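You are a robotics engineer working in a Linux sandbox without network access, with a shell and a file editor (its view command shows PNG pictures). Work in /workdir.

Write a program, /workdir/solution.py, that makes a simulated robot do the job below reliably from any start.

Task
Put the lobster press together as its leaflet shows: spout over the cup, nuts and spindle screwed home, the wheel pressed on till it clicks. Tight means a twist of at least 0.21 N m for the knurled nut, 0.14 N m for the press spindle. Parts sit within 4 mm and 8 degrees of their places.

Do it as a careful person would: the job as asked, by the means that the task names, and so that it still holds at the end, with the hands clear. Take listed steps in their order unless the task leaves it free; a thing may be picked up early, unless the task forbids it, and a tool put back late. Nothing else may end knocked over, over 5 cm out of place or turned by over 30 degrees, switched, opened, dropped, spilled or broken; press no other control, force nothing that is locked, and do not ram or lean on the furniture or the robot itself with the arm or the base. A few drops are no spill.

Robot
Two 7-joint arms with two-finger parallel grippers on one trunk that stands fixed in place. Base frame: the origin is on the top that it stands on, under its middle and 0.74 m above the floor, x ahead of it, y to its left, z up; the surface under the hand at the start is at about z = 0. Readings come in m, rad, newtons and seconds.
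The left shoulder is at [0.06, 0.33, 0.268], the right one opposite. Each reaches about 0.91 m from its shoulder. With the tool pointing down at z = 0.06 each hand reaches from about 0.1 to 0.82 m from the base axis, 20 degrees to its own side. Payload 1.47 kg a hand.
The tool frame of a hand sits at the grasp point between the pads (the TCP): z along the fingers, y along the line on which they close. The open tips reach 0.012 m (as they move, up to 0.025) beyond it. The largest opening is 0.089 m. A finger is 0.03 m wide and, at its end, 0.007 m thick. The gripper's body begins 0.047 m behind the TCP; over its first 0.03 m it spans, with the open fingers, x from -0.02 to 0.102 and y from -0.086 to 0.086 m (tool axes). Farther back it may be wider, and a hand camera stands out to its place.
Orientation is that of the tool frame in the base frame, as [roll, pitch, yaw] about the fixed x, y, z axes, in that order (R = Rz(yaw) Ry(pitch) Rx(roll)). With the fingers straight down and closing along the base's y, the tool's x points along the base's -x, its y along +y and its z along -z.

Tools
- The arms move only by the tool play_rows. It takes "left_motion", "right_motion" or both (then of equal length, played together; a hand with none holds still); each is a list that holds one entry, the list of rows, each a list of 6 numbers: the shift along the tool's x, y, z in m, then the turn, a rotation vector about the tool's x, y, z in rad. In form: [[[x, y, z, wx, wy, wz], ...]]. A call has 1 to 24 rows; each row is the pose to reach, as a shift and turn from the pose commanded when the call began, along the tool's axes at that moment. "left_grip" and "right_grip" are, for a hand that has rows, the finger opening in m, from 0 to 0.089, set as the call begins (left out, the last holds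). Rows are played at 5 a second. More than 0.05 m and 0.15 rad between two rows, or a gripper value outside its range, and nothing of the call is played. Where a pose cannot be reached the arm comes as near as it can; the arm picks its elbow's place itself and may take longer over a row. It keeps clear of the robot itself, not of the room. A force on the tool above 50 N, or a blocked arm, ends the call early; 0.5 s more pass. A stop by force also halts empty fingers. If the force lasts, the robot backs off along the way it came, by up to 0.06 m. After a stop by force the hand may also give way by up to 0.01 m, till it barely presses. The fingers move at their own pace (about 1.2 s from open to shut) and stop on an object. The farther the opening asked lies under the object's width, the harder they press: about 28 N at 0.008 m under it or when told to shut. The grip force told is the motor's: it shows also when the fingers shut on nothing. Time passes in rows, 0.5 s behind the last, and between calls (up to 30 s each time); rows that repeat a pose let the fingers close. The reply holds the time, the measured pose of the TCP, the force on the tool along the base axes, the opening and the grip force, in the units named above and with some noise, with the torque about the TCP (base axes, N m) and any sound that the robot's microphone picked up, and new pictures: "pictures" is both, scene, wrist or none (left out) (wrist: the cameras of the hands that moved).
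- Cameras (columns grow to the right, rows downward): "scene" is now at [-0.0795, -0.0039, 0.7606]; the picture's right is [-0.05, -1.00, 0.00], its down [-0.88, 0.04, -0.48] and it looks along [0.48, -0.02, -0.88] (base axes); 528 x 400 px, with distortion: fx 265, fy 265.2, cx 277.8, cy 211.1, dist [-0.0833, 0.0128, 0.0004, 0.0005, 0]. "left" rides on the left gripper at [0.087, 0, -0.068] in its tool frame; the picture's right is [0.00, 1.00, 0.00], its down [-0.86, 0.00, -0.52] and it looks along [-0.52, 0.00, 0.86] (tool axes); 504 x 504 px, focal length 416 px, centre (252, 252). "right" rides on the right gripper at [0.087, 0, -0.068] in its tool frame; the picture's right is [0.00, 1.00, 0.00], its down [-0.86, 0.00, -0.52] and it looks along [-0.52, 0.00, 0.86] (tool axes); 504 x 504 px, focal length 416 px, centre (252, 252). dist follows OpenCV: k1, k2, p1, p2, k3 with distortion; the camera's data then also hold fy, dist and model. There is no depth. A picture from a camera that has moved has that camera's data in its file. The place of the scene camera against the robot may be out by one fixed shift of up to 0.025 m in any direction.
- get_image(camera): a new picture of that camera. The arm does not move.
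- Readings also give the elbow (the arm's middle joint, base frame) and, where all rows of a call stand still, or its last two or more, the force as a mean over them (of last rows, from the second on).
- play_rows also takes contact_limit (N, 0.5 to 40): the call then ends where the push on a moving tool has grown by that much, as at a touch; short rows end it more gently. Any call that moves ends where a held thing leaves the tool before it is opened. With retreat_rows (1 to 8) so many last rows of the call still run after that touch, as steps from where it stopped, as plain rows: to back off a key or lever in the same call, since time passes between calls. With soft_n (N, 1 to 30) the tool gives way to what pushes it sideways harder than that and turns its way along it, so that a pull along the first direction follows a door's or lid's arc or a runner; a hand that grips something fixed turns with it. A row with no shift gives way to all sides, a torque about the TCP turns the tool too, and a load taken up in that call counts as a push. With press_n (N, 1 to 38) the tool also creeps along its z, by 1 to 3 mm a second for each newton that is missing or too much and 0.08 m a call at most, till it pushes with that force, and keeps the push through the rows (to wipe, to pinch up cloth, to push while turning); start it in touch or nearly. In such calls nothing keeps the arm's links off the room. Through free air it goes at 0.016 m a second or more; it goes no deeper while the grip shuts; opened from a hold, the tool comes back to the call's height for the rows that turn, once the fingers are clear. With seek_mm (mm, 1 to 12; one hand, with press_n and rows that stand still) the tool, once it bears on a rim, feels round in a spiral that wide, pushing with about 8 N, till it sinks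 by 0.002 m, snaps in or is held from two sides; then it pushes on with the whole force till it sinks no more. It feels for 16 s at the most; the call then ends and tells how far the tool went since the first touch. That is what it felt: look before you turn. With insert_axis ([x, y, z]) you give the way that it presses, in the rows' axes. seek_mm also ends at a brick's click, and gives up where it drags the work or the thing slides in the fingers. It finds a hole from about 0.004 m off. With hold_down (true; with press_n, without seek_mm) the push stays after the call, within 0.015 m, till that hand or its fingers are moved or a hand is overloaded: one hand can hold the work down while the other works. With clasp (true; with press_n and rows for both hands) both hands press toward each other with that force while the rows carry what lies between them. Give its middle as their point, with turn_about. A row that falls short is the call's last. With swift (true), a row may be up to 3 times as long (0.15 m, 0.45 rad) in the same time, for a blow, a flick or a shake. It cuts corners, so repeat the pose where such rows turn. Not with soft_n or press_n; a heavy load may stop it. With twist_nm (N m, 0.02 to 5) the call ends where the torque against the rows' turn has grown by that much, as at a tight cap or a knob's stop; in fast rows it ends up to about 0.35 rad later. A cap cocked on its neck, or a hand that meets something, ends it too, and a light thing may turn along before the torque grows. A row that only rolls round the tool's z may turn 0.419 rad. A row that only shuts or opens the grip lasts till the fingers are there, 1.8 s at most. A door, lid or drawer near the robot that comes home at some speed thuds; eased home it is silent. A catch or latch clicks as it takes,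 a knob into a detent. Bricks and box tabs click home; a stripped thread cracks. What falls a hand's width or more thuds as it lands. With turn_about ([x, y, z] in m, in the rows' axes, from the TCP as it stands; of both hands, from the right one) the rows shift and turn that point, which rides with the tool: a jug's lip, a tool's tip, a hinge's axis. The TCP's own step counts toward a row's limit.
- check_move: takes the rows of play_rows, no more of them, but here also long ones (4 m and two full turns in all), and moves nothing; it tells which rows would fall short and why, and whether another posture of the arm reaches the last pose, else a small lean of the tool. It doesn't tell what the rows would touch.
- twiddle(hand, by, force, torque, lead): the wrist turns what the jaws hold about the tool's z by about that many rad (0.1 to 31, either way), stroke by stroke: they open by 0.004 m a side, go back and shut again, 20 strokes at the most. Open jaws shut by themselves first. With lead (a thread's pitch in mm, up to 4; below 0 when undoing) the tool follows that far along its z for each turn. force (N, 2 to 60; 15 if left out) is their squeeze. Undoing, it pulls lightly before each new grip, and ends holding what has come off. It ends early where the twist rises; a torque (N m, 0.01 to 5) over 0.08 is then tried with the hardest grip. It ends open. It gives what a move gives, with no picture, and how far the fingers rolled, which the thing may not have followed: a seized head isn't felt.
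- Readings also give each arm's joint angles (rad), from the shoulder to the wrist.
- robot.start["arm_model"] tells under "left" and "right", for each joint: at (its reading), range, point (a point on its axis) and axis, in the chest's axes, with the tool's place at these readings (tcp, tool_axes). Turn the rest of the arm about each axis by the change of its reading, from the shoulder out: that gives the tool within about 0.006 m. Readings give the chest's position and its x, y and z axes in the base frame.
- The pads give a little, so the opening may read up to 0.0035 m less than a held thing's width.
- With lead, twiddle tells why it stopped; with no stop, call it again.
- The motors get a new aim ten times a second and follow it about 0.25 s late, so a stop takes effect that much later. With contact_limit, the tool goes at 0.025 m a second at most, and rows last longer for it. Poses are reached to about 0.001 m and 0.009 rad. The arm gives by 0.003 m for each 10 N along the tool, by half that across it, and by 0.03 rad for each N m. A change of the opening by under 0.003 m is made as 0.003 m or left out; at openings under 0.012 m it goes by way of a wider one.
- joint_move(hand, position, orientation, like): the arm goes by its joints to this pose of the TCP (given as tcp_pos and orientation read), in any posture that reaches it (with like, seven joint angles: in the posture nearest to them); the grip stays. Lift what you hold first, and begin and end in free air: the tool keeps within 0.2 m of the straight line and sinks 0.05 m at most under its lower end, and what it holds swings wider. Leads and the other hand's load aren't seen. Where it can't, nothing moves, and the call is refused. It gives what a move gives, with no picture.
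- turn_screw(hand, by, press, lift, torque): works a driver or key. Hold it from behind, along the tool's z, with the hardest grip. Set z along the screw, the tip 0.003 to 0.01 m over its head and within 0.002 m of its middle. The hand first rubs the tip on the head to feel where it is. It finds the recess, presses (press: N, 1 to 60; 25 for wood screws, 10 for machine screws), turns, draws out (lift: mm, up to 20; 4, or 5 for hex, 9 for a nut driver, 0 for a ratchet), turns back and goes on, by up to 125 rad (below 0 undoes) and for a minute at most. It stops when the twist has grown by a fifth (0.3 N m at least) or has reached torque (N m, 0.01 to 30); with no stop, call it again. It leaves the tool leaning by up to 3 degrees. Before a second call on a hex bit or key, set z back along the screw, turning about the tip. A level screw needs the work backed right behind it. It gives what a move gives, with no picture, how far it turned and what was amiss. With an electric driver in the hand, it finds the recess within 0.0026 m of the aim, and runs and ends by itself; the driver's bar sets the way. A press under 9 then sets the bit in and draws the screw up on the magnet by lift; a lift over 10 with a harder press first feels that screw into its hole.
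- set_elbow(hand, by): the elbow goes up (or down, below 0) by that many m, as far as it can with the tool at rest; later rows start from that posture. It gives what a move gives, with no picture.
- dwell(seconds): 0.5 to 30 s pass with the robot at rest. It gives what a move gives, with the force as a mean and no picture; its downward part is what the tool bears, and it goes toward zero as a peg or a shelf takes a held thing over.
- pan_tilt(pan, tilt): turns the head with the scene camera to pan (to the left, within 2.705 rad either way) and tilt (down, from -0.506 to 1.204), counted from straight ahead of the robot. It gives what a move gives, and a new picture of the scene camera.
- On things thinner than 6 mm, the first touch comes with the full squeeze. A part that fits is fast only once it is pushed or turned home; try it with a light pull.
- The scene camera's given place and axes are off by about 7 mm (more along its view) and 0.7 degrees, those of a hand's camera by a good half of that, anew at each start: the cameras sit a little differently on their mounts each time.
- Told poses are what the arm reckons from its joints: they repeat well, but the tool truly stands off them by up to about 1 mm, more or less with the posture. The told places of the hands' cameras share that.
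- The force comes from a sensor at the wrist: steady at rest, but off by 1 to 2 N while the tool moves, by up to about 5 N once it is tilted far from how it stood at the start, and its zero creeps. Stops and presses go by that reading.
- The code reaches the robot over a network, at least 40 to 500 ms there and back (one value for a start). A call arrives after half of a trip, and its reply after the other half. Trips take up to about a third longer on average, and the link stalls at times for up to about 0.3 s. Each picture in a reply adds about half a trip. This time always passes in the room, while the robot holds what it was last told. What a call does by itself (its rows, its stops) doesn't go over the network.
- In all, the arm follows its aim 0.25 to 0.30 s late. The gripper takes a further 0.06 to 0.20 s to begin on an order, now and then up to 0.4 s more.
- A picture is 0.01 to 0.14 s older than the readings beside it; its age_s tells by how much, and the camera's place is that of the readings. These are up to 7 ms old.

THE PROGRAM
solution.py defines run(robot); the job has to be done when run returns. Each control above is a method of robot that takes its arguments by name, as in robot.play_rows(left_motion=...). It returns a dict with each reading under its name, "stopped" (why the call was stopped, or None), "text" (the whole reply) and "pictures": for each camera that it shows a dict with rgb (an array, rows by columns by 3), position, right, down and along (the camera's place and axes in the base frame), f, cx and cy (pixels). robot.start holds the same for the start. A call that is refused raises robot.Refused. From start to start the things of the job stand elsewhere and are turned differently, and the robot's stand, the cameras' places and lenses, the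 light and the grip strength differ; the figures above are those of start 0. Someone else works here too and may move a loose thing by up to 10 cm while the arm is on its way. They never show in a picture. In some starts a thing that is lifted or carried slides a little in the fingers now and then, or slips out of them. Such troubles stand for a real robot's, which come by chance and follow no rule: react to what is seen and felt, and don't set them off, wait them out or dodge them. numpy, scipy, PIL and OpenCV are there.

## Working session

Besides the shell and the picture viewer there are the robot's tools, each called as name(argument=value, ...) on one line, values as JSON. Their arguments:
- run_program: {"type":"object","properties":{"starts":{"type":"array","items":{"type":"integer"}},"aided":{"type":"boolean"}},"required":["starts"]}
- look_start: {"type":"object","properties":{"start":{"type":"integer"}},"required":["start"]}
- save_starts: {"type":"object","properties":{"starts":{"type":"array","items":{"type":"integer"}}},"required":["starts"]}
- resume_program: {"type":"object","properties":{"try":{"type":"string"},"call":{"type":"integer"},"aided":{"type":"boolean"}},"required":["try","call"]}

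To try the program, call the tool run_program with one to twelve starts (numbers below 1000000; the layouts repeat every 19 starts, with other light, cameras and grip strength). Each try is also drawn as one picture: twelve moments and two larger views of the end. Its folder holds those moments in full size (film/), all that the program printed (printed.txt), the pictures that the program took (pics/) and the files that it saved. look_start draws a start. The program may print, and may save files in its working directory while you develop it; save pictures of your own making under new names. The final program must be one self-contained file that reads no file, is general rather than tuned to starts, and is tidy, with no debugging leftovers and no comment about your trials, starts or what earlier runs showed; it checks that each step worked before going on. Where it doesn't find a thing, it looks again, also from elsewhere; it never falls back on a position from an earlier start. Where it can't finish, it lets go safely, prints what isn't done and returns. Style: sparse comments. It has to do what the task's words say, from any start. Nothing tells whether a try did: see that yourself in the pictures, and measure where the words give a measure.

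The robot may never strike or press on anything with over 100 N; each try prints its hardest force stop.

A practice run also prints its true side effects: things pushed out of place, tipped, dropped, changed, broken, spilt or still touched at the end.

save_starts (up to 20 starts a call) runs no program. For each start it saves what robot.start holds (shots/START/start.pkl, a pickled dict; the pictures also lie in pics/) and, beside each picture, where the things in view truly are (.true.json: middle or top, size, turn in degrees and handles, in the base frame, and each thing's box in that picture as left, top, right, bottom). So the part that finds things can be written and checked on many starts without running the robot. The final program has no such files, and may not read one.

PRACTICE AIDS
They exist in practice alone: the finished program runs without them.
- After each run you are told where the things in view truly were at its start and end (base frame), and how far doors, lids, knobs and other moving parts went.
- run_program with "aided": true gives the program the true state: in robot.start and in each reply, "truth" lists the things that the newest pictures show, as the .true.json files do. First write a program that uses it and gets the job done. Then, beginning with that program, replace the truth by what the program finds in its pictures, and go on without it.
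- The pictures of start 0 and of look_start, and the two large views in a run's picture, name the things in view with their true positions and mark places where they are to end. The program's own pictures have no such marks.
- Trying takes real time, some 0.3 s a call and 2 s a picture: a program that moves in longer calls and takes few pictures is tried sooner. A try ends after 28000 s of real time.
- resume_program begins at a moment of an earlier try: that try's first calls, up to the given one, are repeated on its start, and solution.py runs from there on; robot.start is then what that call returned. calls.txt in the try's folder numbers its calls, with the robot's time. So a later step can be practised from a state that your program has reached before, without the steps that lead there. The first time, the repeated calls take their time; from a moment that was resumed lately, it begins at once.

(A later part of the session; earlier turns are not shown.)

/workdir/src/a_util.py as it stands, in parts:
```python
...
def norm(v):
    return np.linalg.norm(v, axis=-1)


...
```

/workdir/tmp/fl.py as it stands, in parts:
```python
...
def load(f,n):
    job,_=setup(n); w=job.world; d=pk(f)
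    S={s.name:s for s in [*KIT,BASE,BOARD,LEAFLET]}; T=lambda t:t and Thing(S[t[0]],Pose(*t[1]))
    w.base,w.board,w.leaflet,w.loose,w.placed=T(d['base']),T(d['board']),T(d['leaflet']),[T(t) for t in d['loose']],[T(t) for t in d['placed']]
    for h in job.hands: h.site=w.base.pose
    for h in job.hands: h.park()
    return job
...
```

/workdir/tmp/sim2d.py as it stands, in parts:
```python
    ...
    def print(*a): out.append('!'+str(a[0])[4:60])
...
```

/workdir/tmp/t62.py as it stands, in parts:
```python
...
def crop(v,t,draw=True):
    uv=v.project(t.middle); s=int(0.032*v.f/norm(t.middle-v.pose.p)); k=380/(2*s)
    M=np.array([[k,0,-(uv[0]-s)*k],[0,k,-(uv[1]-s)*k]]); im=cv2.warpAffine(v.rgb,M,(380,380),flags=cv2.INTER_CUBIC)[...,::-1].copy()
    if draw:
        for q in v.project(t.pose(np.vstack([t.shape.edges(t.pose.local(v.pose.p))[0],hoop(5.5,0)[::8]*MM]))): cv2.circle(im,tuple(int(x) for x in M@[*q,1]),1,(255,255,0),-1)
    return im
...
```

run_program(starts=[144,145,146,147,148,149,150,151,152,153,154,155], aided=false)

```text
start 144: the program ran to its end; ended at 1452 s after 482 calls; force stops 0; side effects: none; picture: runs/040_start144/film.png
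truly, at the start (base frame, m): juice pot middle [0.302, 0.256, 0.033], turned 84.0 degrees; strainer basket middle [0.445, 0.374, 0.041], turned 180.0 degrees; press ram middle [0.183, 0.45, 0.049], turned 61.0 degrees; sauce cup middle [0.47, 0.114, 0.016], turned -129.0 degrees; column foot middle [0.209, 0.138, 0.009], turned -166.0 degrees; fluted column middle [0.446, -0.078, 0.058], turned -90.0 degrees; column foot middle [0.389, -0.346, 0.009], turned 56.0 degrees; fluted column middle [0.446, -0.138, 0.058], turned -90.0 degrees; press bridge middle [0.146, -0.048, 0.009], turned 64.0 degrees; knurled nut middle [0.187, -0.248, 0.013], turned 124.0 degrees; knurled nut middle [0.243, -0.336, 0.013], turned -133.0 degrees; press spindle middle [0.351, -0.013, 0.029], turned 82.0 degrees; hand wheel middle [0.418, -0.213, 0.022], turned -90.0 degrees; lobster press leaflet middle [0.628, 0.132, 0.133], turned -89.0 degrees; parts board middle [0.366, -0.158, 0.019], turned -90.0 degrees
truly, at the end (base frame, m): juice pot middle [0.371, 0.105, 0.053], turned -91.0 degrees; strainer basket middle [0.386, 0.104, 0.065], turned -161.0 degrees; press ram middle [0.386, 0.104, 0.077], turned 41.0 degrees; sauce cup middle [0.303, 0.104, 0.036], turned -129.0 degrees; column foot middle [0.386, 0.023, 0.029], turned -166.0 degrees; fluted column middle [0.387, 0.024, 0.088], turned -90.0 degrees; column foot middle [0.386, 0.185, 0.029], turned 136.0 degrees; fluted column middle [0.386, 0.184, 0.088], turned -90.0 degrees; press bridge middle [0.386, 0.104, 0.147], turned 90.0 degrees; knurled nut middle [0.386, 0.184, 0.168], turned 100.0 degrees; knurled nut middle [0.386, 0.024, 0.168], turned -156.0 degrees; press spindle middle [0.386, 0.104, 0.157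], turned 105.0 degrees; hand wheel middle [0.386, 0.104, 0.185], turned -90.0 degrees; parts board middle [0.366, -0.158, 0.019], turned -90.0 degrees
The nut: is no longer where it was.
The press is put together.

start 145: the program ran to its end; ended at 1263 s after 440 calls; force stops 0; side effects: none; picture: runs/040_start145/film.png
truly, at the start (base frame, m): juice pot middle [0.281, 0.189, 0.033], turned 90.0 degrees; strainer basket middle [0.403, 0.323, 0.041], turned -60.0 degrees; press ram middle [0.201, 0.344, 0.049], turned -96.0 degrees; sauce cup middle [0.06, 0.182, 0.016], turned -81.0 degrees; column foot middle [0.269, -0.309, 0.017], turned 3.0 degrees; fluted column middle [0.335, -0.17, 0.058], turned -90.0 degrees; fluted column middle [0.335, -0.23, 0.058], turned -90.0 degrees; press bridge middle [0.169, -0.25, 0.017], turned -90.0 degrees; knurled nut middle [0.226, -0.22, 0.021], turned -138.0 degrees; knurled nut middle [0.058, -0.215, 0.013], turned 136.0 degrees; press spindle middle [0.392, -0.005, 0.029], turned 153.0 degrees; hand wheel middle [0.375, -0.332, 0.02], turned 71.0 degrees; lobster press leaflet middle [0.529, -0.028, 0.133], turned -89.0 degrees; parts board middle [0.255, -0.25, 0.019], turned -90.0 degrees
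truly, at the end (base frame, m): juice pot middle [0.271, 0.004, 0.053], turned -90.0 degrees; strainer basket middle [0.286, 0.004, 0.065], turned -60.0 degrees; press ram middle [0.286, 0.004, 0.077], turned -96.0 degrees; sauce cup middle [0.204, 0.005, 0.036], turned -21.0 degrees; column foot middle [0.286, 0.085, 0.029], turned 154.0 degrees; fluted column middle [0.286, -0.076, 0.088], turned -89.0 degrees; column foot middle [0.287, -0.076, 0.029], turned 44.0 degrees; fluted column middle [0.286, 0.084, 0.088], turned -91.0 degrees; press bridge middle [0.286, 0.004, 0.147], turned -90.0 degrees; knurled nut middle [0.286, 0.084, 0.168], turned -160.0 degrees; knurled nut middle [0.286, -0.076, 0.168], turned 100.0 degrees; press spindle middle [0.286, 0.004, 0.157], turned 115.0 degrees; hand wheel middle [0.286, 0.004, 0.185], turned 90.0 degrees
The foot: has to wait till the column is moved.
The press is put together.

start 146: the program ran to its end; ended at 1380 s after 472 calls; force stops 0; side effects: none; picture: runs/040_start146/film.png
truly, at the start (base frame, m): juice pot middle [0.452, 0.332, 0.033], turned 3.0 degrees; strainer basket middle [0.179, 0.466, 0.041], turned 109.0 degrees; press ram middle [0.179, 0.101, 0.049], turned 26.0 degrees; sauce cup middle [0.352, 0.331, 0.016], turned 131.0 degrees; column foot middle [0.641, -0.192, 0.009], turned -103.0 degrees; fluted column middle [0.446, -0.078, 0.058], turned -90.0 degrees; column foot middle [0.164, 0.009, 0.009], turned -22.0 degrees; fluted column middle [0.446, -0.138, 0.058], turned -90.0 degrees; press bridge middle [0.33, -0.328, 0.009], turned -14.0 degrees; knurled nut middle [0.354, -0.02, 0.013], turned 19.0 degrees; knurled nut middle [0.156, -0.101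, 0.013], turned -73.0 degrees; press spindle middle [0.456, 0.126, 0.029], turned -15.0 degrees; hand wheel middle [0.418, -0.213, 0.022], turned -90.0 degrees; lobster press leaflet middle [0.62, 0.101, 0.133], turned -91.0 degrees; parts board middle [0.366, -0.158, 0.019], turned -90.0 degrees
truly, at the end (base frame, m): juice pot middle [0.372, 0.104, 0.053], turned -90.0 degrees; strainer basket middle [0.387, 0.103, 0.065], turned 108.0 degrees; press ram middle [0.387, 0.104, 0.077], turned 26.0 degrees; sauce cup middle [0.304, 0.104, 0.036], turned 128.0 degrees; column foot middle [0.385, 0.024, 0.029], turned -63.0 degrees; fluted column middle [0.386, 0.184, 0.088], turned -90.0 degrees; column foot middle [0.386, 0.185, 0.029], turned 38.0 degrees; fluted column middle [0.386, 0.024, 0.088], turned -90.0 degrees; press bridge middle [0.385, 0.104, 0.147], turned -90.0 degrees; knurled nut middle [0.386, 0.024, 0.168], turned -4.0 degrees; knurled nut middle [0.386, 0.184, 0.168], turned -95.0 degrees; press spindle middle [0.385, 0.104, 0.157], turned 38.0 degrees; hand wheel middle [0.385, 0.104, 0.185], turned -90.0 degrees; parts board middle [0.366, -0.158, 0.019], turned -90.0 degrees
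The column: slipped out of the fingers.
The press is put together.

start 147: the program ran to its end; ended at 1656 s after 569 calls; force stops 0; side effects: none; picture: runs/040_start147/film.png
truly, at the start (base frame, m): juice pot middle [0.343, 0.31, 0.033], turned -104.0 degrees; strainer basket middle [0.397, 0.493, 0.041], turned 89.0 degrees; press ram middle [0.276, 0.444, 0.049], turned -118.0 degrees; sauce cup middle [0.185, 0.244, 0.016], turned 94.0 degrees; column foot middle [0.155, 0.008, 0.009], turned 130.0 degrees; fluted column middle [0.396, -0.078, 0.058], turned -90.0 degrees; column foot middle [0.191, 0.084, 0.009], turned -40.0 degrees; fluted column middle [0.396, -0.138, 0.058], turned -90.0 degrees; press bridge middle [0.23, -0.158, 0.017], turned -90.0 degrees; knurled nut middle [0.442, -0.031, 0.013], turned -54.0 degrees; knurled nut middle [0.206, -0.294, 0.013], turned 13.0 degrees; press spindle middle [0.275, -0.201, 0.037], turned 12.0 degrees; hand wheel middle [0.395, -0.231, 0.022], turned -70.0 degrees; lobster press leaflet middle [0.566, 0.221, 0.133], turned -92.0 degrees; parts board middle [0.316, -0.158, 0.019], turned -90.0 degrees
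truly, at the end (base frame, m): juice pot middle [0.321, 0.104, 0.053], turned -90.0 degrees; strainer basket middle [0.336, 0.104, 0.065], turned 70.0 degrees; press ram middle [0.335, 0.104, 0.077], turned -52.0 degrees; sauce cup middle [0.253, 0.104, 0.036], turned 115.0 degrees; column foot middle [0.335, 0.184, 0.029], turned -159.0 degrees; fluted column middle [0.336, 0.184, 0.088], turned -71.0 degrees; column foot middle [0.336, 0.025, 0.029], turned 30.0 degrees; fluted column middle [0.336, 0.024, 0.088], turned -90.0 degrees; press bridge middle [0.336, 0.104, 0.147], turned -90.0 degrees; knurled nut middle [0.336, 0.184, 0.168], turned -86.0 degrees; knurled nut middle [0.336, 0.024, 0.168], turned 31.0 degrees; press spindle middle [0.336, 0.104, 0.157], turned 9.0 degrees; hand wheel middle [0.336, 0.104, 0.185], turned -30.0 degrees
The cup: is no longer where it was.
The ram: slipped out of the fingers.
The ram: slipped out of the fingers.
The ram: slipped out of the fingers.
The ram: slipped out of the fingers.
The ram: slipped out of the fingers.
The ram: slipped out of the fingers.
The ram: had to be set down elsewhere first.
The press is put together.

start 148: the program ran to its end; ended at 1212 s after 437 calls; force stops 0; side effects: none; picture: runs/040_start148/film.png
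truly, at the start (base frame, m): juice pot middle [0.416, 0.292, 0.033], turned -87.0 degrees; strainer basket middle [0.474, 0.476, 0.041], turned -45.0 degrees; press ram middle [0.177, 0.261, 0.049], turned 169.0 degrees; sauce cup middle [0.239, 0.034, 0.016], turned -20.0 degrees; column foot middle [0.304, -0.059, 0.017], turned -95.0 degrees; fluted column middle [0.446, -0.078, 0.058], turned -90.0 degrees; column foot middle [0.359, -0.333, 0.009], turned 167.0 degrees; fluted column middle [0.446, -0.138, 0.058], turned -90.0 degrees; press bridge middle [0.253, -0.203, 0.017], turned -72.0 degrees; knurled nut middle [0.484, -0.021, 0.013], turned -131.0 degrees; knurled nut middle [0.37, -0.19, 0.021], turned -137.0 degrees; press spindle middle [0.121, -0.018, 0.029], turned -171.0 degrees; hand wheel middle [0.475, -0.245, 0.022], turned -174.0 degrees; parts board middle [0.366, -0.158, 0.019], turned -90.0 degrees; lobster press leaflet middle [0.627, 0.13, 0.133], turned -89.0 degrees
truly, at the end (base frame, m): juice pot middle [0.372, 0.104, 0.053], turned -90.0 degrees; strainer basket middle [0.387, 0.104, 0.065], turned -66.0 degrees; press ram middle [0.386, 0.104, 0.077], turned -161.0 degrees; sauce cup middle [0.304, 0.104, 0.036], turned -19.0 degrees; column foot middle [0.386, 0.183, 0.029], turned -145.0 degrees; fluted column middle [0.386, 0.185, 0.088], turned -91.0 degrees; column foot middle [0.387, 0.024, 0.029], turned 76.0 degrees; fluted column middle [0.386, 0.024, 0.088], turned -91.0 degrees; press bridge middle [0.387, 0.103, 0.147], turned -90.0 degrees; knurled nut middle [0.386, 0.184, 0.168], turned -152.0 degrees; knurled nut middle [0.386, 0.024, 0.168], turned -157.0 degrees; press spindle middle [0.387, 0.103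, 0.157], turned 132.0 degrees; hand wheel middle [0.387, 0.103, 0.185], turned -150.0 degrees; parts board middle [0.366, -0.158, 0.019], turned -90.0 degrees
The pot: is no longer where it was.
The press is put together.

start 149: the program ran to its end; ended at 1300 s after 457 calls; force stops 0; side effects: none; picture: runs/040_start149/film.png
truly, at the start (base frame, m): juice pot middle [0.365, 0.155, 0.033], turned -70.0 degrees; strainer basket middle [0.292, 0.348, 0.041], turned -56.0 degrees; press ram middle [0.226, 0.108, 0.049], turned -165.0 degrees; sauce cup middle [0.076, 0.111, 0.016], turned -125.0 degrees; column foot middle [0.416, -0.032, 0.009], turned -5.0 degrees; fluted column middle [0.419, -0.278, 0.058], turned -89.0 degrees; column foot middle [0.445, -0.38, 0.017], turned -96.0 degrees; fluted column middle [0.42, -0.338, 0.058], turned -89.0 degrees; press bridge middle [0.179, -0.42, 0.014], turned 6.0 degrees; knurled nut middle [0.329, -0.181, 0.013], turned 24.0 degrees; knurled nut middle [0.267, -0.197, 0.013], turned -111.0 degrees; press spindle middle [0.497, -0.279, 0.029], turned 100.0 degrees; hand wheel middle [0.082, -0.176, 0.014], turned 83.0 degrees; lobster press leaflet middle [0.573, -0.031, 0.133], turned -90.0 degrees; parts board middle [0.34, -0.359, 0.019], turned -89.0 degrees
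truly, at the end (base frame, m): juice pot middle [0.321, -0.046, 0.053], turned -89.0 degrees; strainer basket middle [0.337, -0.045, 0.065], turned -60.0 degrees; press ram middle [0.336, -0.045, 0.077], turned -165.0 degrees; sauce cup middle [0.254, -0.046, 0.036], turned -135.0 degrees; column foot middle [0.336, -0.127, 0.029], turned 144.0 degrees; fluted column middle [0.336, 0.034, 0.088], turned -90.0 degrees; column foot middle [0.336, 0.035, 0.029], turned 15.0 degrees; fluted column middle [0.336, -0.126, 0.088], turned -90.0 degrees; press bridge middle [0.336, -0.046, 0.147], turned 90.0 degrees; knurled nut middle [0.336, -0.126, 0.168], turned 0.0 degrees; knurled nut middle [0.336, 0.034, 0.168], turned -133.0 degrees; press spindle middle [0.336, -0.046, 0.157], turned 113.0 degrees; hand wheel middle [0.336, -0.046, 0.185], turned 87.0 degrees; parts board middle [0.34, -0.359, 0.019], turned -89.0 degrees
The basket: is no longer where it was.
The foot: slipped out of the fingers.
The press is put together.

start 150: the program ran to its end; ended at 1261 s after 447 calls; force stops 0; side effects: none; picture: runs/040_start150/film.png
truly, at the start (base frame, m): juice pot middle [0.348, 0.151, 0.033], turned -58.0 degrees; strainer basket middle [0.452, 0.335, 0.041], turned 34.0 degrees; press ram middle [0.271, 0.336, 0.049], turned 132.0 degrees; sauce cup middle [0.144, 0.002, 0.016], turned 7.0 degrees; column foot middle [0.116, 0.066, 0.009], turned -160.0 degrees; fluted column middle [0.407, -0.144, 0.058], turned -87.0 degrees; column foot middle [0.292, -0.302, 0.017], turned -135.0 degrees; fluted column middle [0.41, -0.204, 0.058], turned -87.0 degrees; press bridge middle [0.239, -0.132, 0.017], turned 170.0 degrees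; knurled nut middle [0.095, -0.176, 0.013], turned -168.0 degrees; press spindle middle [0.414, -0.03, 0.029], turned -3.0 degrees; hand wheel middle [0.431, -0.296, 0.022], turned 75.0 degrees; lobster press leaflet middle [0.578, 0.031, 0.133], turned -89.0 degrees; parts board middle [0.331, -0.228, 0.019], turned -87.0 degrees
truly, at the end (base frame, m): juice pot middle [0.322, 0.004, 0.053], turned -90.0 degrees; strainer basket middle [0.337, 0.003, 0.065], turned 64.0 degrees; press ram middle [0.336, 0.003, 0.077], turned 112.0 degrees; sauce cup middle [0.255, 0.004, 0.036], turned 17.0 degrees; column foot middle [0.336, -0.076, 0.029], turned 55.0 degrees; fluted column middle [0.336, 0.084, 0.088], turned -82.0 degrees; column foot middle [0.335, 0.084, 0.029], turned -25.0 degrees; fluted column middle [0.336, -0.076, 0.088], turned -86.0 degrees; press bridge middle [0.336, 0.004, 0.147], turned 90.0 degrees; knurled nut middle [0.336, 0.084, 0.168], turned -178.0 degrees; knurled nut middle [0.336, -0.076, 0.168], turned 83.0 degrees; press spindle middle [0.336, 0.004, 0.157], turned -49.0 degrees; hand wheel middle [0.336, 0.004, 0.185], turned 90.0 degrees
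The foot: slipped out of the fingers.
The foot: slipped out of the fingers.
The press is put together.

start 151: the program ran to its end; ended at 976 s after 342 calls; force stops 0; side effects: none; picture: runs/040_start151/film.png
truly, at the start (base frame, m): juice pot middle [0.42, 0.052, 0.033], turned -17.0 degrees; strainer basket middle [0.282, 0.165, 0.041], turned -16.0 degrees; press ram middle [0.08, 0.111, 0.049], turned -116.0 degrees; sauce cup middle [0.266, 0.068, 0.016], turned -96.0 degrees; column foot middle [0.611, -0.368, 0.009], turned 89.0 degrees; fluted column middle [0.452, -0.304, 0.058], turned -87.0 degrees; column foot middle [0.217, -0.126, 0.009], turned -107.0 degrees; fluted column middle [0.454, -0.364, 0.058], turned -87.0 degrees; press bridge middle [0.212, -0.454, 0.014], turned 34.0 degrees; knurled nut middle [0.3, -0.23, 0.013], turned 172.0 degrees; knurled nut middle [0.413, -0.404, 0.021], turned 72.0 degrees; press spindle middle [0.457, -0.114, 0.029], turned 172.0 degrees; hand wheel middle [0.471, -0.529, 0.015], turned 138.0 degrees; lobster press leaflet middle [0.618, -0.058, 0.133], turned -90.0 degrees; parts board middle [0.376, -0.388, 0.019], turned -87.0 degrees
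truly, at the end (base frame, m): juice pot middle [0.372, -0.096, 0.053], turned -90.0 degrees; strainer basket middle [0.387, -0.096, 0.065], turned 4.0 degrees; press ram middle [0.042, 0.066, 0.049], turned -113.0 degrees; sauce cup middle [0.304, -0.096, 0.036], turned -157.0 degrees; column foot middle [0.611, -0.368, 0.009], turned 89.0 degrees; fluted column middle [0.452, -0.304, 0.058], turned -87.0 degrees; column foot middle [0.217, -0.126, 0.009], turned -107.0 degrees; fluted column middle [0.454, -0.364, 0.058], turned -87.0 degrees; press bridge middle [0.212, -0.454, 0.014], turned 34.0 degrees; knurled nut middle [0.3, -0.23, 0.013], turned 172.0 degrees; knurled nut middle [0.413, -0.404, 0.021], turned 72.0 degrees; press spindle middle [0.457, -0.114, 0.029], turned 172.0 degrees; hand wheel middle [0.471, -0.529, 0.015], turned 138.0 degrees; parts board middle [0.376, -0.388, 0.019], turned -87.0 degrees
The ram: is no longer where it was.
Giving up: the ram is not in sight.
Not done: ram, foot, foot, column, column, bridge, nut, nut, spindle, wheel.

start 152: the program ran to its end; ended at 1234 s after 449 calls; force stops 0; side effects: none; picture: runs/040_start152/film.png
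truly, at the start (base frame, m): juice pot middle [0.39, 0.245, 0.033], turned -28.0 degrees; strainer basket middle [0.463, 0.413, 0.041], turned -158.0 degrees; press ram middle [0.278, 0.39, 0.049], turned -132.0 degrees; sauce cup middle [0.149, 0.093, 0.016], turned 6.0 degrees; column foot middle [0.392, -0.283, 0.017], turned -138.0 degrees; fluted column middle [0.415, -0.142, 0.058], turned -91.0 degrees; column foot middle [0.219, 0.099, 0.009], turned 83.0 degrees; fluted column middle [0.413, -0.202, 0.058], turned -91.0 degrees; press bridge middle [0.173, -0.17, 0.009], turned -85.0 degrees; knurled nut middle [0.253, -0.055, 0.013], turned 127.0 degrees; knurled nut middle [0.55, -0.223, 0.013], turned 85.0 degrees; press spindle middle [0.468, -0.053, 0.029], turned -169.0 degrees; hand wheel middle [0.268, -0.368, 0.015], turned -25.0 degrees; parts board middle [0.333, -0.22, 0.019], turned -91.0 degrees; lobster press leaflet middle [0.619, 0.095, 0.133], turned -87.0 degrees
truly, at the end (base frame, m): juice pot middle [0.372, 0.054, 0.053], turned -90.0 degrees; strainer basket middle [0.386, 0.053, 0.065], turned -178.0 degrees; press ram middle [0.386, 0.053, 0.077], turned -131.0 degrees; sauce cup middle [0.303, 0.054, 0.036], turned 46.0 degrees; column foot middle [0.385, -0.026, 0.029], turned -167.0 degrees; fluted column middle [0.386, 0.135, 0.088], turned -74.0 degrees; column foot middle [0.386, 0.134, 0.029], turned -68.0 degrees; fluted column middle [0.386, -0.026, 0.088], turned -88.0 degrees; press bridge middle [0.386, 0.054, 0.147], turned -90.0 degrees; knurled nut middle [0.386, -0.026, 0.168], turned 105.0 degrees; knurled nut middle [0.386, 0.134, 0.168], turned 67.0 degrees; press spindle middle [0.386, 0.054, 0.157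], turned -116.0 degrees; hand wheel middle [0.386, 0.054, 0.185], turned -28.0 degrees
The bridge: is no longer where it was.
The bridge: slipped out of the fingers.
The press is put together.

start 153: the program ran to its end; ended at 1028 s after 408 calls; force stops 0; side effects: none; picture: runs/040_start153/film.png
truly, at the start (base frame, m): juice pot middle [0.37, 0.354, 0.033], turned 92.0 degrees; strainer basket middle [0.345, 0.499, 0.041], turned 14.0 degrees; press ram middle [0.221, 0.169, 0.049], turned -122.0 degrees; sauce cup middle [0.144, 0.012, 0.016], turned 171.0 degrees; column foot middle [0.225, 0.074, 0.009], turned -71.0 degrees; fluted column middle [0.446, -0.078, 0.058], turned -90.0 degrees; column foot middle [0.212, -0.089, 0.009], turned 171.0 degrees; fluted column middle [0.446, -0.138, 0.058], turned -90.0 degrees; press bridge middle [0.19, -0.243, 0.009], turned -93.0 degrees; knurled nut middle [0.357, -0.193, 0.021], turned -101.0 degrees; knurled nut middle [0.328, -0.036, 0.018], turned 100.0 degrees; press spindle middle [0.529, -0.265, 0.013], turned -147.0 degrees; hand wheel middle [0.367, -0.348, 0.014], turned -155.0 degrees; lobster press leaflet middle [0.62, 0.104, 0.133], turned -90.0 degrees; parts board middle [0.366, -0.158, 0.019], turned -90.0 degrees
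truly, at the end (base frame, m): juice pot middle [0.372, 0.104, 0.053], turned -90.0 degrees; strainer basket middle [0.386, 0.105, 0.065], turned 13.0 degrees; press ram middle [0.387, 0.105, 0.077], turned -121.0 degrees; sauce cup middle [0.304, 0.104, 0.036], turned 140.0 degrees; column foot middle [0.387, 0.184, 0.029], turned -171.0 degrees; fluted column middle [0.386, 0.184, 0.088], turned -95.0 degrees; column foot middle [0.387, 0.024, 0.029], turned -47.0 degrees; fluted column middle [0.511, 0.086, 0.011], turned 180.0 degrees; press bridge middle [0.19, -0.243, 0.009], turned -93.0 degrees; knurled nut middle [0.357, -0.193, 0.021], turned -101.0 degrees; knurled nut middle [0.328, -0.036, 0.018], turned 100.0 degrees; press spindle middle [0.529, -0.265, 0.013], turned -147.0 degrees; hand wheel middle [0.367, -0.348, 0.014], turned -155.0 degrees; parts board middle [0.366, -0.158, 0.019], turned -90.0 degrees
The column: slipped out of the fingers.
The column: can't be grasped as it lies.
The column: can't be grasped as it lies.
The column: can't be grasped as it lies.
The column: can't be grasped as it lies.
The column: can't be grasped as it lies.
The column: can't be grasped as it lies.
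The column: can't be grasped as it lies.
The column: can't be grasped as it lies.
The column: can't be grasped as it lies.
The column: can't be grasped as it lies.
The column: can't be grasped as it lies.
The column: can't be grasped as it lies.
The column: can't be grasped as it lies.
The column: can't be grasped as it lies.
The column: can't be grasped as it lies.
The column: can't be grasped as it lies.
Giving up: the column could not be put in place.
Not done: column, bridge, nut, nut, spindle, wheel.

start 154: the program ran to its end; ended at 1130 s after 463 calls; force stops 0; side effects: none; picture: runs/040_start154/film.png
truly, at the start (base frame, m): juice pot middle [0.419, 0.02, 0.033], turned -164.0 degrees; strainer basket middle [0.285, 0.235, 0.041], turned -96.0 degrees; press ram middle [0.217, -0.044, 0.049], turned 152.0 degrees; sauce cup middle [0.099, 0.031, 0.016], turned 161.0 degrees; column foot middle [0.468, -0.321, 0.009], turned -98.0 degrees; fluted column middle [0.446, -0.378, 0.058], turned -90.0 degrees; column foot middle [0.187, -0.168, 0.009], turned 0.0 degrees; fluted column middle [0.446, -0.438, 0.058], turned -90.0 degrees; knurled nut middle [0.47, -0.263, 0.013], turned 177.0 degrees; knurled nut middle [0.313, -0.612, 0.013], turned 172.0 degrees; hand wheel middle [0.483, -0.536, 0.02], turned 165.0 degrees; parts board middle [0.366, -0.458, 0.019], turned -90.0 degrees; lobster press leaflet middle [0.611, -0.247, 0.133], turned -90.0 degrees
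truly, at the end (base frame, m): juice pot middle [0.371, -0.196, 0.053], turned -90.0 degrees; strainer basket middle [0.386, -0.195, 0.065], turned -99.0 degrees; press ram middle [0.386, -0.196, 0.077], turned 152.0 degrees; sauce cup middle [0.304, -0.197, 0.036], turned 162.0 degrees; column foot middle [0.387, -0.276, 0.029], turned -167.0 degrees; fluted column middle [0.386, -0.115, 0.088], turned -90.0 degrees; column foot middle [0.386, -0.115, 0.029], turned 0.0 degrees; fluted column middle [0.386, -0.275, 0.088], turned -90.0 degrees; press bridge middle [0.386, -0.195, 0.147], turned -90.0 degrees; knurled nut middle [0.386, -0.116, 0.168], turned 153.0 degrees; knurled nut middle [0.463, -0.17, 0.015], turned -86.0 degrees; press spindle middle [0.188, -0.383, 0.029], turned 29.0 degrees; hand wheel middle [0.483, -0.536, 0.02], turned 165.0 degrees; parts board middle [0.366, -0.458, 0.019], turned -90.0 degrees; spinach layer middle [0.314, 0.54, 0.013], turned -90.0 degrees
The basket: slipped out of the fingers.
The foot: had to be set down elsewhere first.
The nut: slipped out of the fingers.
The nut: can't be grasped as it lies.
The nut: can't be grasped as it lies.
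The nut: can't be grasped as it lies.
The nut: can't be grasped as it lies.
The nut: can't be grasped as it lies.
The nut: can't be grasped as it lies.
The nut: can't be grasped as it lies.
The nut: can't be grasped as it lies.
The nut: can't be grasped as it lies.
The nut: can't be grasped as it lies.
The nut: can't be grasped as it lies.
The nut: can't be grasped as it lies.
The nut: can't be grasped as it lies.
The nut: can't be grasped as it lies.
The nut: can't be grasped as it lies.
The nut: can't be grasped as it lies.
Giving up: the nut could not be put in place.
Not done: nut, spindle, wheel.

start 155: the program ran to its end; ended at 1306 s after 470 calls; force stops 0; side effects: none; picture: runs/040_start155/film.png
truly, at the start (base frame, m): juice pot middle [0.191, 0.04, 0.033], turned 84.0 degrees; strainer basket middle [0.564, 0.328, 0.041], turned -130.0 degrees; press ram middle [0.294, 0.277, 0.049], turned -8.0 degrees; sauce cup middle [0.278, 0.19, 0.016], turned 154.0 degrees; column foot middle [0.412, 0.194, 0.009], turned 35.0 degrees; fluted column middle [0.446, -0.128, 0.058], turned -90.0 degrees; column foot middle [0.219, -0.076, 0.009], turned 97.0 degrees; fluted column middle [0.446, -0.188, 0.058], turned -90.0 degrees; press bridge middle [0.28, -0.208, 0.017], turned -90.0 degrees; knurled nut middle [0.404, -0.373, 0.013], turned -22.0 degrees; knurled nut middle [0.352, -0.25, 0.021], turned 90.0 degrees; press spindle middle [0.182, -0.207, 0.029], turned -60.0 degrees; hand wheel middle [0.485, -0.279, 0.02], turned 83.0 degrees; parts board middle [0.366, -0.208, 0.019], turned -90.0 degrees; lobster press leaflet middle [0.615, 0.027, 0.133], turned -86.0 degrees
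truly, at the end (base frame, m): juice pot middle [0.371, 0.054, 0.053], turned -88.0 degrees; strainer basket middle [0.386, 0.054, 0.065], turned -129.0 degrees; press ram middle [0.386, 0.055, 0.077], turned -9.0 degrees; sauce cup middle [0.304, 0.054, 0.036], turned -149.0 degrees; column foot middle [0.386, 0.135, 0.029], turned 35.0 degrees; fluted column middle [0.386, 0.135, 0.088], turned -90.0 degrees; column foot middle [0.386, -0.027, 0.029], turned 91.0 degrees; fluted column middle [0.386, -0.026, 0.088], turned -91.0 degrees; press bridge middle [0.386, 0.054, 0.147], turned -90.0 degrees; knurled nut middle [0.386, 0.134, 0.168], turned -44.0 degrees; knurled nut middle [0.386, -0.026, 0.168], turned 70.0 degrees; press spindle middle [0.386, 0.054, 0.157], turned -126.0 degrees; hand wheel middle [0.386, 0.054, 0.185], turned 90.0 degrees; parts board middle [0.366, -0.208, 0.019], turned -90.0 degrees
The basket: is no longer where it was.
The foot: slipped out of the fingers.
The nut: slipped out of the fingers.
The press is put together.
```

```bash
cd /workdir && python - <<'E'
from PIL import Image, ImageDraw
import glob,os
M=Image.new('RGB',(1200,400))
for i,s in enumerate((151,153,154)):
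    fs=sorted(glob.glob(f'runs/040_start{s}/pics/*.png'))
    if s==151: im=Image.open(sorted(glob.glob(f'runs/040_start{s}/film/*'))[-1]).convert('RGB').crop((110,60,450,400))
    else: im=Image.open(fs[-2]).convert('RGB')
    im=im.resize((400,400)); ImageDraw.Draw(im).text((3,3),str(s),fill=(255,0,0)); M.paste(im,(400*i,0))
M.save('tmp/m3.png')
E
sed -n 1,40p src/b_tparts.py | grep -n "BASE\|LEAFLET\|BOARD" ; sed -n 1,36p src/e_world.py; sed -n 70,90p src/e_world.py; cat dev/drop2.py
```

```text
# ---------------------------------------------------------------- what is where

CAMERA = vec(0.087, 0, -0.068)
MAST = Thing(Shape("mast", [Lathe([(0, 0), (57, 0), (57, 100), (0, 100)]), Block((-100, -26, 75), (86, 26, 125)),
                            Tube([(0, 0, 110), (-100, 0, 560), (-100, 0, 760)], 40)], [], math.tau, 8), Pose())
# The room as seen from the press, which is fixed to the bench: side wall, back wall, end of the bench.
SIDE_WALL, BACK_WALL, BENCH_END = -0.595, 0.36, 0.62
BENCH_FRONT = -0.08


class Balls:
    def __init__(self, centres, radii):
        self.centres, self.radii = centres, radii

    def __add__(self, other):
        return Balls(np.concatenate([self.centres, other.centres], -2), np.r_[self.radii, other.radii])

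    def at(self, *poses):
        return Balls(np.array([pose(self.centres) for pose in poses]), self.radii)

    def on(self, p, R):
        return Balls(self.centres @ R.transpose(0, 2, 1) + p[:, None], self.radii)

    def distance(self, points):
        apart = cdist(points.reshape(-1, 3), self.centres.reshape(-1, 3)) - self.radii
        return apart.min(1).reshape(points.shape[:-1])

    def lowest(self):
        return (self.centres[..., 2] - self.radii).min(-1)

    def hides(self, points, eye):
        way, offsets = points - eye, self.centres.reshape(-1, 3) - eye
        s = np.clip(way @ offsets.T / (norm(way) ** 2)[:, None], 0, 1)
        return (norm(s[..., None] * way[:, None] - offsets) < self.radii).any(1)

    def floor(self, points):
        """The height of the top under each point; NaN off the bench."""
        height = np.zeros(len(points))
        for thing in (self.board, self.base):
            if thing is not None:
                plate = thing.shape.solids[0]
                height[plate.distance(thing.pose.local(points * [1, 1, 0] + 0.005 * UP)) < 0] = plate.high[2]
        y = self.base.pose.local(points)[:, 1]
        return np.where((self.walls(points) > 0.01) & (y < BENCH_END) & (points[:, 0] > BENCH_FRONT), height, np.nan)

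    def clearance(self, balls, but=None):
        """How far each set of balls stays from everything except the table top, up to 4 cm."""
        points, radii = balls.centres, np.broadcast_to(balls.radii, balls.centres.shape[:-1])
        room = np.minimum(self.walls(points) - 0.012 - self.doubt - radii, 0.04)
        for thing in self.things(but):
            near = norm(points - thing.middle) < thing.shape.size + radii + 0.04
            if near.any():
                spare = 0.006 if thing.shape is LEAFLET else 0.0
                room[near] = np.minimum(room[near], thing.distance(points[near]) - radii[near] - spare)
        return room.min(-1)


def run(robot):
    job = Job(robot); job.survey(); w = job.world; pl = job.planner; rng = np.random.default_rng(int(abs(w.base.pose.p[1]) * 1e7)); dead = set()
    def truth(shape, near):
        T = [(t['centre'], t.get('tilt')) for t in job.link.state.get('truth') or [] if _TN.get(t['name']) == shape.name]
        return min(T, key=lambda t: norm(vec(*t[0]) - near), default=None)
    def fetch(shape, near):
        """normal recovery up to the grasp that could go on to the press"""
        step = next(s for s in STEPS if s.shape is shape); pl.forget(); c0 = _c[0]
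        for attempt in range(10):
            with job.recovering(shape.name):
                job.tidy_up()
                twins = [t for t in w.loose if t.shape is shape]
                if near is not None and not w.missing(shape) and len(twins) > 1:
                    far = max(twins, key=lambda t: norm(t.middle - home.get(shape, UP)) < 0.005); far.shape = copy.copy(shape)
                else: far = None
                try:
                    snap(job); plan, direct = job.choose(step)
                finally:
                    if far is not None: far.shape = shape
                log('==', shape.name, plan.hand.name, 'cost', plan.cost, 'tilt', plan.part.tilt, 'direct', direct, 'doubt', plan.grasp.doubt, 'to', Thing(shape, plan.goal).tilt, plan.goal.p, '#', _c[0])
                if not direct:
                    job.shift(plan); plan.hand.look(); log('STAGED', shape.name, truth(shape, plan.goal.p), plan.goal.p); continue
                job.take(plan); plan.hand.move(plan.hand.pose.raised(0.03)); job.eyes.check_hold(plan.hand)
                log('GOT', shape.name, 'attempts', attempt + 1, 'calls', _c[0] - c0)
                return plan
        log('DEAD', shape.name); dead.add(shape)
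    home = {}
    def drop(plan, flip):
        hand, shape = plan.hand, plan.part.shape
        others = [t for t in w.loose if t.shape is shape]
        if others: home[shape] = others[0].middle
        for _ in range(300):
            if flip:
                spots = pl.free_spots(hand, shape); spot = spots[rng.integers(len(spots))] + 0.06 * UP
            else:
                side = rng.choice([-1, 1]); d = rng.uniform(0.012, 0.035) + 0.015 * (shape in (SPINDLE, COLUMN))
                spot = w.base.pose(vec(rng.uniform(-0.1, 0.05), side * (0.1075 + d), 0) if rng.uniform() < 0.7 else vec(-0.1175 - d, rng.uniform(-0.09, 0.09), 0)) + UP * rng.uniform(0.05, 0.1)
                if shape is WHEEL:
                    spots = pl.free_spots(hand, shape); spot = spots[rng.integers(len(spots))] + rng.uniform(0.1, 0.2) * UP
            R = tool_down(rng.uniform(0, 6.28), rng.uniform(-1.3, 1.3)) @ rot([rng.uniform(-0.5, 0.5), 0, 0])
            tool = Pose(spot - R @ hand.held.middle, R)
            balls = hand.outline().at(tool, tool.raised(0.03), backed(tool, 0.03))
            if min((t.distance(spot[None] * [1, 1, 0] + 0.01 * UP)[0] for t in w.loose), default=1) > 0.06 and w.clearance(balls).min() > 0.01 and balls.lowest().min() > 0.01 and hand.strain([tool.raised(0.03), tool, backed(tool, 0.03)], hand.other.parked_body(), 2.5) < 2.5: break
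        else:
            log('no drop spot'); return job.put_aside(hand)
        hand.travel(tool.raised(0.03), [tool]); hand.move(tool)
        hand.held = None; hand.grip(hand.gap + 0.02); hand.move(backed(hand.pose, 0.03)); job.link.call('dwell', seconds=1.5)
        return spot
    def overturn():
        part = next(t for t in w.loose if t.shape is WHEEL); here = list(pl.options(WHEEL, part.pose, part))
        for hand in dict.fromkeys(h for _, h in here):
            for spot in pl.free_spots(hand, WHEEL, part)[:2]:
                for yaw in rng.permutation(8) * math.pi / 4:
                    pose = WHEEL.resting(112, yaw); plan = pl.plan(part, pose.shifted(spot - 0.027 * pose.axis * [1, 1, 0]), 0.0, 6, here)
                    if plan and pl.can_draw_back(plan):
                        job.shift(plan); job.lost.clear(); return spot
        log('no overturn')
    for shape in (WHEEL, NUT, FOOT, SPINDLE, NUT, WHEEL, FOOT, NUT, SPINDLE):
        if shape in dead: continue
        near = None
        try:
            with job.recovering(shape.name):
                job.tidy_up()
                if shape is WHEEL and rng.uniform() < 0.8: near = overturn()
                if near is None:
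                    plan = fetch(shape, None)
                    near = plan and drop(plan, False)
                if near is None: continue
                before = list(w.loose); job.eyes.search(near, 0.12, {shape: shape.tips}, limit=12)
                found = next((t for t in w.loose if t not in before), None)
                log('DROPPED', shape.name, 'true', truth(shape, near if found is None else found.middle), 'found', found and (found.shape.name, _r(found.middle), round(math.degrees(found.tilt)), _r(found.score)), 'from base', found and _r(w.base.distance(found.dots).min()), '#', _c[0])
                if found is None or found.tilt > 0.2 or w.base.distance(found.dots).min() < 0.015:
                    plan = fetch(shape, near)
                    if plan: job.put_aside(plan.hand)
        except Hopeless as e:
            log('DEAD', shape.name, e); dead.add(shape)
    job.withdraw()
_print0=_print
def print(*a): log('!!',*a,'#',_c[0])
```

View /workdir/tmp/m3.png

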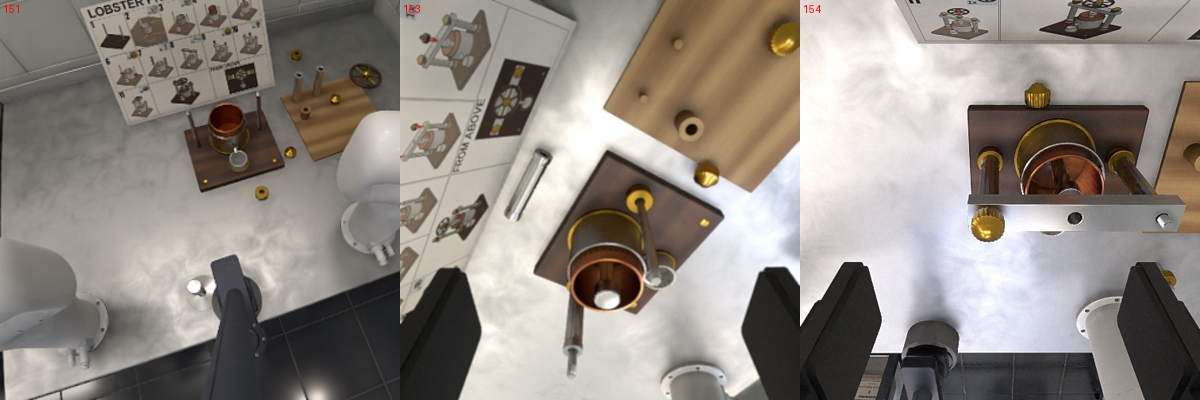

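```bash
cd /workdir && grep -n "MAST\|overlap" src/*.py | cut -c1-170; grep -n "def overlap" -A14 src/f_spot.py; grep -n "    def search" -B32 -A42 src/g_eyes.py | cut -d- -f2- ; grep -n "^BASE\|^LEAFLET" -A3 src/b_tparts.py
```

```text
src/e_world.py:6:MAST = Thing(Shape("mast", [Lathe([(0, 0), (57, 0), (57, 100), (0, 100)]), Block((-100, -26, 75), (86, 26, 125)),
src/e_world.py:60:        known = [MAST, self.base, self.board, self.leaflet, *self.placed, *self.loose]
src/f_spot.py:106:    def overlap(self, thing, but=None):
src/f_spot.py:134:        propped = max(propped, key=lambda t: t.evidence - 5000 * max(0, abs(self.overlap(t, but) + 0.001) - 0.003))
src/f_spot.py:136:        plausible = clearer and -0.0045 < self.overlap(propped, but) < 0.0025
src/f_spot.py:137:        return propped if plausible or self.overlap(flat, but) > 0.002 else flat
src/f_spot.py:154:            if hunch.score > 0.17 and coloured_right(view, hunch) and self.overlap(hunch) < 0.009:
src/f_spot.py:197:                if again or not self.wanted(shape) or self.overlap(hunch) > 0.009:
src/f_spot.py:200:                if not convincing(found) or self.overlap(found) > 0.005 or not self.wanted(found.shape):
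src/f_spot.py:211:        self.suspects = [s for s in self.suspects if self.wanted(s.shape) and self.overlap(s) < 0.005]
src/g_eyes.py:71:        room = np.min([MAST.distance(spots), *(norm((spots - hand.arm.foot)[:, :2]) - 0.06 for hand in hands)], 0)
106:    def overlap(self, thing, but=None):
107-        """How deep the thing reaches into the bench or into anything known; below zero if it floats."""
108-        near = [t for t in self.world.things(but) if norm(t.middle - thing.middle) < t.shape.size + thing.shape.size]
109-        twins = [0.01 for t in near if t.shape in KIT and norm(t.middle - thing.middle) < 0.02]
110-        return max([-thing.dots[:, 2].min(), *(-t.distance(thing.dots).min() for t in near), *twins])
111-
112-    def laid_flat(self, thing):
113-        """The resting pose that is nearest to the thing's."""
114-        shape, pose = thing.shape, thing.pose
115-        tip = min((0, *shape.tips), key=lambda t: abs(math.radians(t) - thing.tilt))
116-        aside = unit(pose.axis * [1, 1, 0] + 1e-9)
117-        R = swing(pose.axis, math.cos(math.radians(tip)) * UP + math.sin(math.radians(tip)) * aside) @ pose.R
118-        pose = Pose(thing.middle - R @ shape.middle, R)
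119-        floor = 0.0 if shape is BOARD else np.nan_to_num(self.world.floor(thing.middle[None]))[0]
120-        return pose.raised(floor - pose(shape.skin)[:, 2].min())
        return None

    def calibrate(self, hand):
        """Measures the hand's camera and the base in three views, replacing any view that disagrees."""
        world, views, scores = self.world, [], [0.0]
        target, rough = world.base.pose((-0.025, 0, 0.03)), world.base.pose
        rests = [Pose(R=yaw_rot(rough.yaw + a)) for a in (-0.04, -0.02, 0, 0.02, 0.04)]
        for _ in range(6):
            if len(views) == 3:
                views.pop(np.argmin(scores))
            free = [a for a in np.arange(0, math.tau, 0.26) if all(abs(wrap(a - v.tool.yaw)) > 1.4 for v in views)]
            free.sort(key=lambda a: abs(wrap(a - hand.pose.yaw)))
            views += filter(None, [self.visit(hand, [vantage(target, d, a + math.pi) for a in free for d in (0.4, 0.46)])])
            if len(views) < 2:
                continue
            mount = mount_by_fingers(views, hand.mount)
            for view in views:
                view.mount_on(view.tool, mount, view.gap)
                view.cover = [view.robot, world.leaflet]
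            found = [sweep(v, BASE, rests, rough.p, 0.07, v.free, slack=4)[0].pose.p for v in views]
            mount, site, scores = calibrate(views, Pose(np.median(found, 0), rough.R), mount)
            log("  calibrate", hand.name, scores, site.p)
            if len(views) == 3 and min(scores) > 0.72:
                break
        if np.median(scores) < 0.55:
            raise Setback("the press doesn't look as expected")
        hand.mount, hand.site, hand.lens = mount, site, views[0]
        level = Pose(site.p * [1, 1, 0], yaw_rot(site.yaw))
        world.leaflet.pose = level @ rough.inv() @ world.leaflet.pose
        world.base.pose, world.doubt = level, 0.0
        return views

189:    def search(self, near, spread, upset, views=(), limit=16):
        """Looks over the bench, from `near` outward, until nothing is missing."""
        spotter, chart, checked = Spotter(self.world), Chart(self.world, self.hands, near, spread), []
        spotter.views, known = list(views), list(self.world.loose)
        for view in views:
            chart.mark(view)
            spotter.study(view, upset)
        for _ in range(limit):
            if not any(map(spotter.wanted, (BOARD, *KIT))):
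                break
            suspect = max((s for s in spotter.suspects if sum(norm(s.middle - p) < 0.03 for p in checked) < 2),
                          key=lambda s: s.score, default=None)
            if suspect is not None:
                checked.append(suspect.middle)
            views = (self.visit(hand, [pose]) for hand, pose in chart.outlooks(suspect))
            view = next((v for v in views if v is not None), None)
            if view is not None:
                chart.mark(view)
                spotter.views.append(view)
                spotter.study(view, upset)
        for part in self.world.loose:
            if part not in known and part.shape in (CUP, BASKET) and abs(part.pose.axis[2]) < 0.5:
                self.look_into(part)

    def look_into(self, part):
        """Settles which end of a lying vessel is its mouth."""
        bearing = math.atan2(part.pose.axis[1], part.pose.axis[0])
        slants = (0.5, 0), (0.5, 0.5), (0.5, -0.5), (0.3, 0), (0.3, 0.4), (0.3, -0.4)
        poses = [vantage(part.middle, 0.33, bearing + end + a, lean) for lean, a in slants for end in (math.pi, 0)]
        for hand in sorted(self.hands, key=lambda h: norm(part.middle - h.arm.foot)):
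            view = self.visit(hand, poses)
            if view is not None:
                same, twin = (Spotter(self.world).refine([view, *part.backers], t, 4, part) for t in (part, flipped(part)))
                votes = mouth_votes([view], same, self.world.things(part))
                log("   look_into", votes, same.evidence, twin.evidence, view.n)
                part.pose = (same if (votes or same.evidence - twin.evidence) > 0 else twin).pose
                return

    def confirm(self, part, view):
        """Measures a loose part anew from close by; False if it is no longer there."""
        spotter, shape, views = Spotter(self.world), part.shape, [*part.close_views[-3:], view]
        starts = [part]
        if len(views) == 1:
54:BASE, BOARD, LEAFLET, BRIDGE, WHEEL = make_base(), make_board(), make_leaflet(), make_bridge(), make_wheel()
55-CUP = vessel("cup", 20.05, 21.3, 30.8, "steel", 2)
56-POT_BODY = vessel("pot", 45.85, 45.85, 65.7, "steel", 3)
57-SPOUT = Shape("spout", [Tube([(47, 0, 42.3), (63, 0, 47), (74.1, 0, 43)], 4.3)],
```

```bash
cd /workdir && python - <<'E'
import json,glob,numpy as np,cv2
out=[]
for f in sorted(glob.glob('runs/040_start15[134]/pics/*t.json')):
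    c=json.load(open(f)); p=np.array(c['position']); R=np.array([c['right'],c['down'],c['along']])
    q=R@(np.array([0,0,0.05])-p)
    if q[2]>0 and max(abs(q[0]/q[2]),abs(q[1]/q[2]))<0.42: out.append((np.linalg.norm(q),p[2]/np.hypot(*p[:2]),f))
out.sort(key=lambda o:o[0]*(1+o[1])); 
sel=[o for o in out if '151' in o[2]][:2]+[o for o in out if '151' not in o[2]][:1]; print(sel)
ims=[]
for _,_,f in sel:
    c=json.load(open(f)); p=np.array(c['position']); R=np.array([c['right'],c['down'],c['along']]); im=cv2.imread(f[:-4]+'png'); S=3
    im=cv2.resize(im,None,fx=S,fy=S,interpolation=cv2.INTER_CUBIC)
    def pr(P): q=(P-p)@R.T; return ((q[:,:2]/q[:,2:])*c['f']+[c['cx'],c['cy']])*S
    a=np.linspace(0,2*np.pi,40)
    for r,z,col in ((57,0,(0,0,255)),(57,100,(0,0,255)),(45,0,(0,255,0)),(45,50,(0,255,0))):
        for u in pr(np.c_[r*np.cos(a),r*np.sin(a),z+0*a]/1000): cv2.circle(im,tuple(u.astype(int)),2,col,-1)
    m=pr(np.array([[0,0,0.06]]))[0].astype(int); im=cv2.copyMakeBorder(im,300,300,300,300,0)[m[1]:m[1]+600,m[0]:m[0]+600]
    ims.append(cv2.resize(im,(450,450),interpolation=cv2.INTER_AREA))
cv2.imwrite('tmp/mast.png',np.hstack(ims))
E
```

```text
[(np.float64(0.2728806046876914), np.float64(0.9553983667663022), 'runs/040_start151/pics/141_right.json'), (np.float64(0.3190526801319635), np.float64(1.2820759459899251), 'runs/040_start151/pics/139_right.json'), (np.float64(0.229500890718336), np.float64(0.33876985014609945), 'runs/040_start154/pics/077_left.json')]
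```

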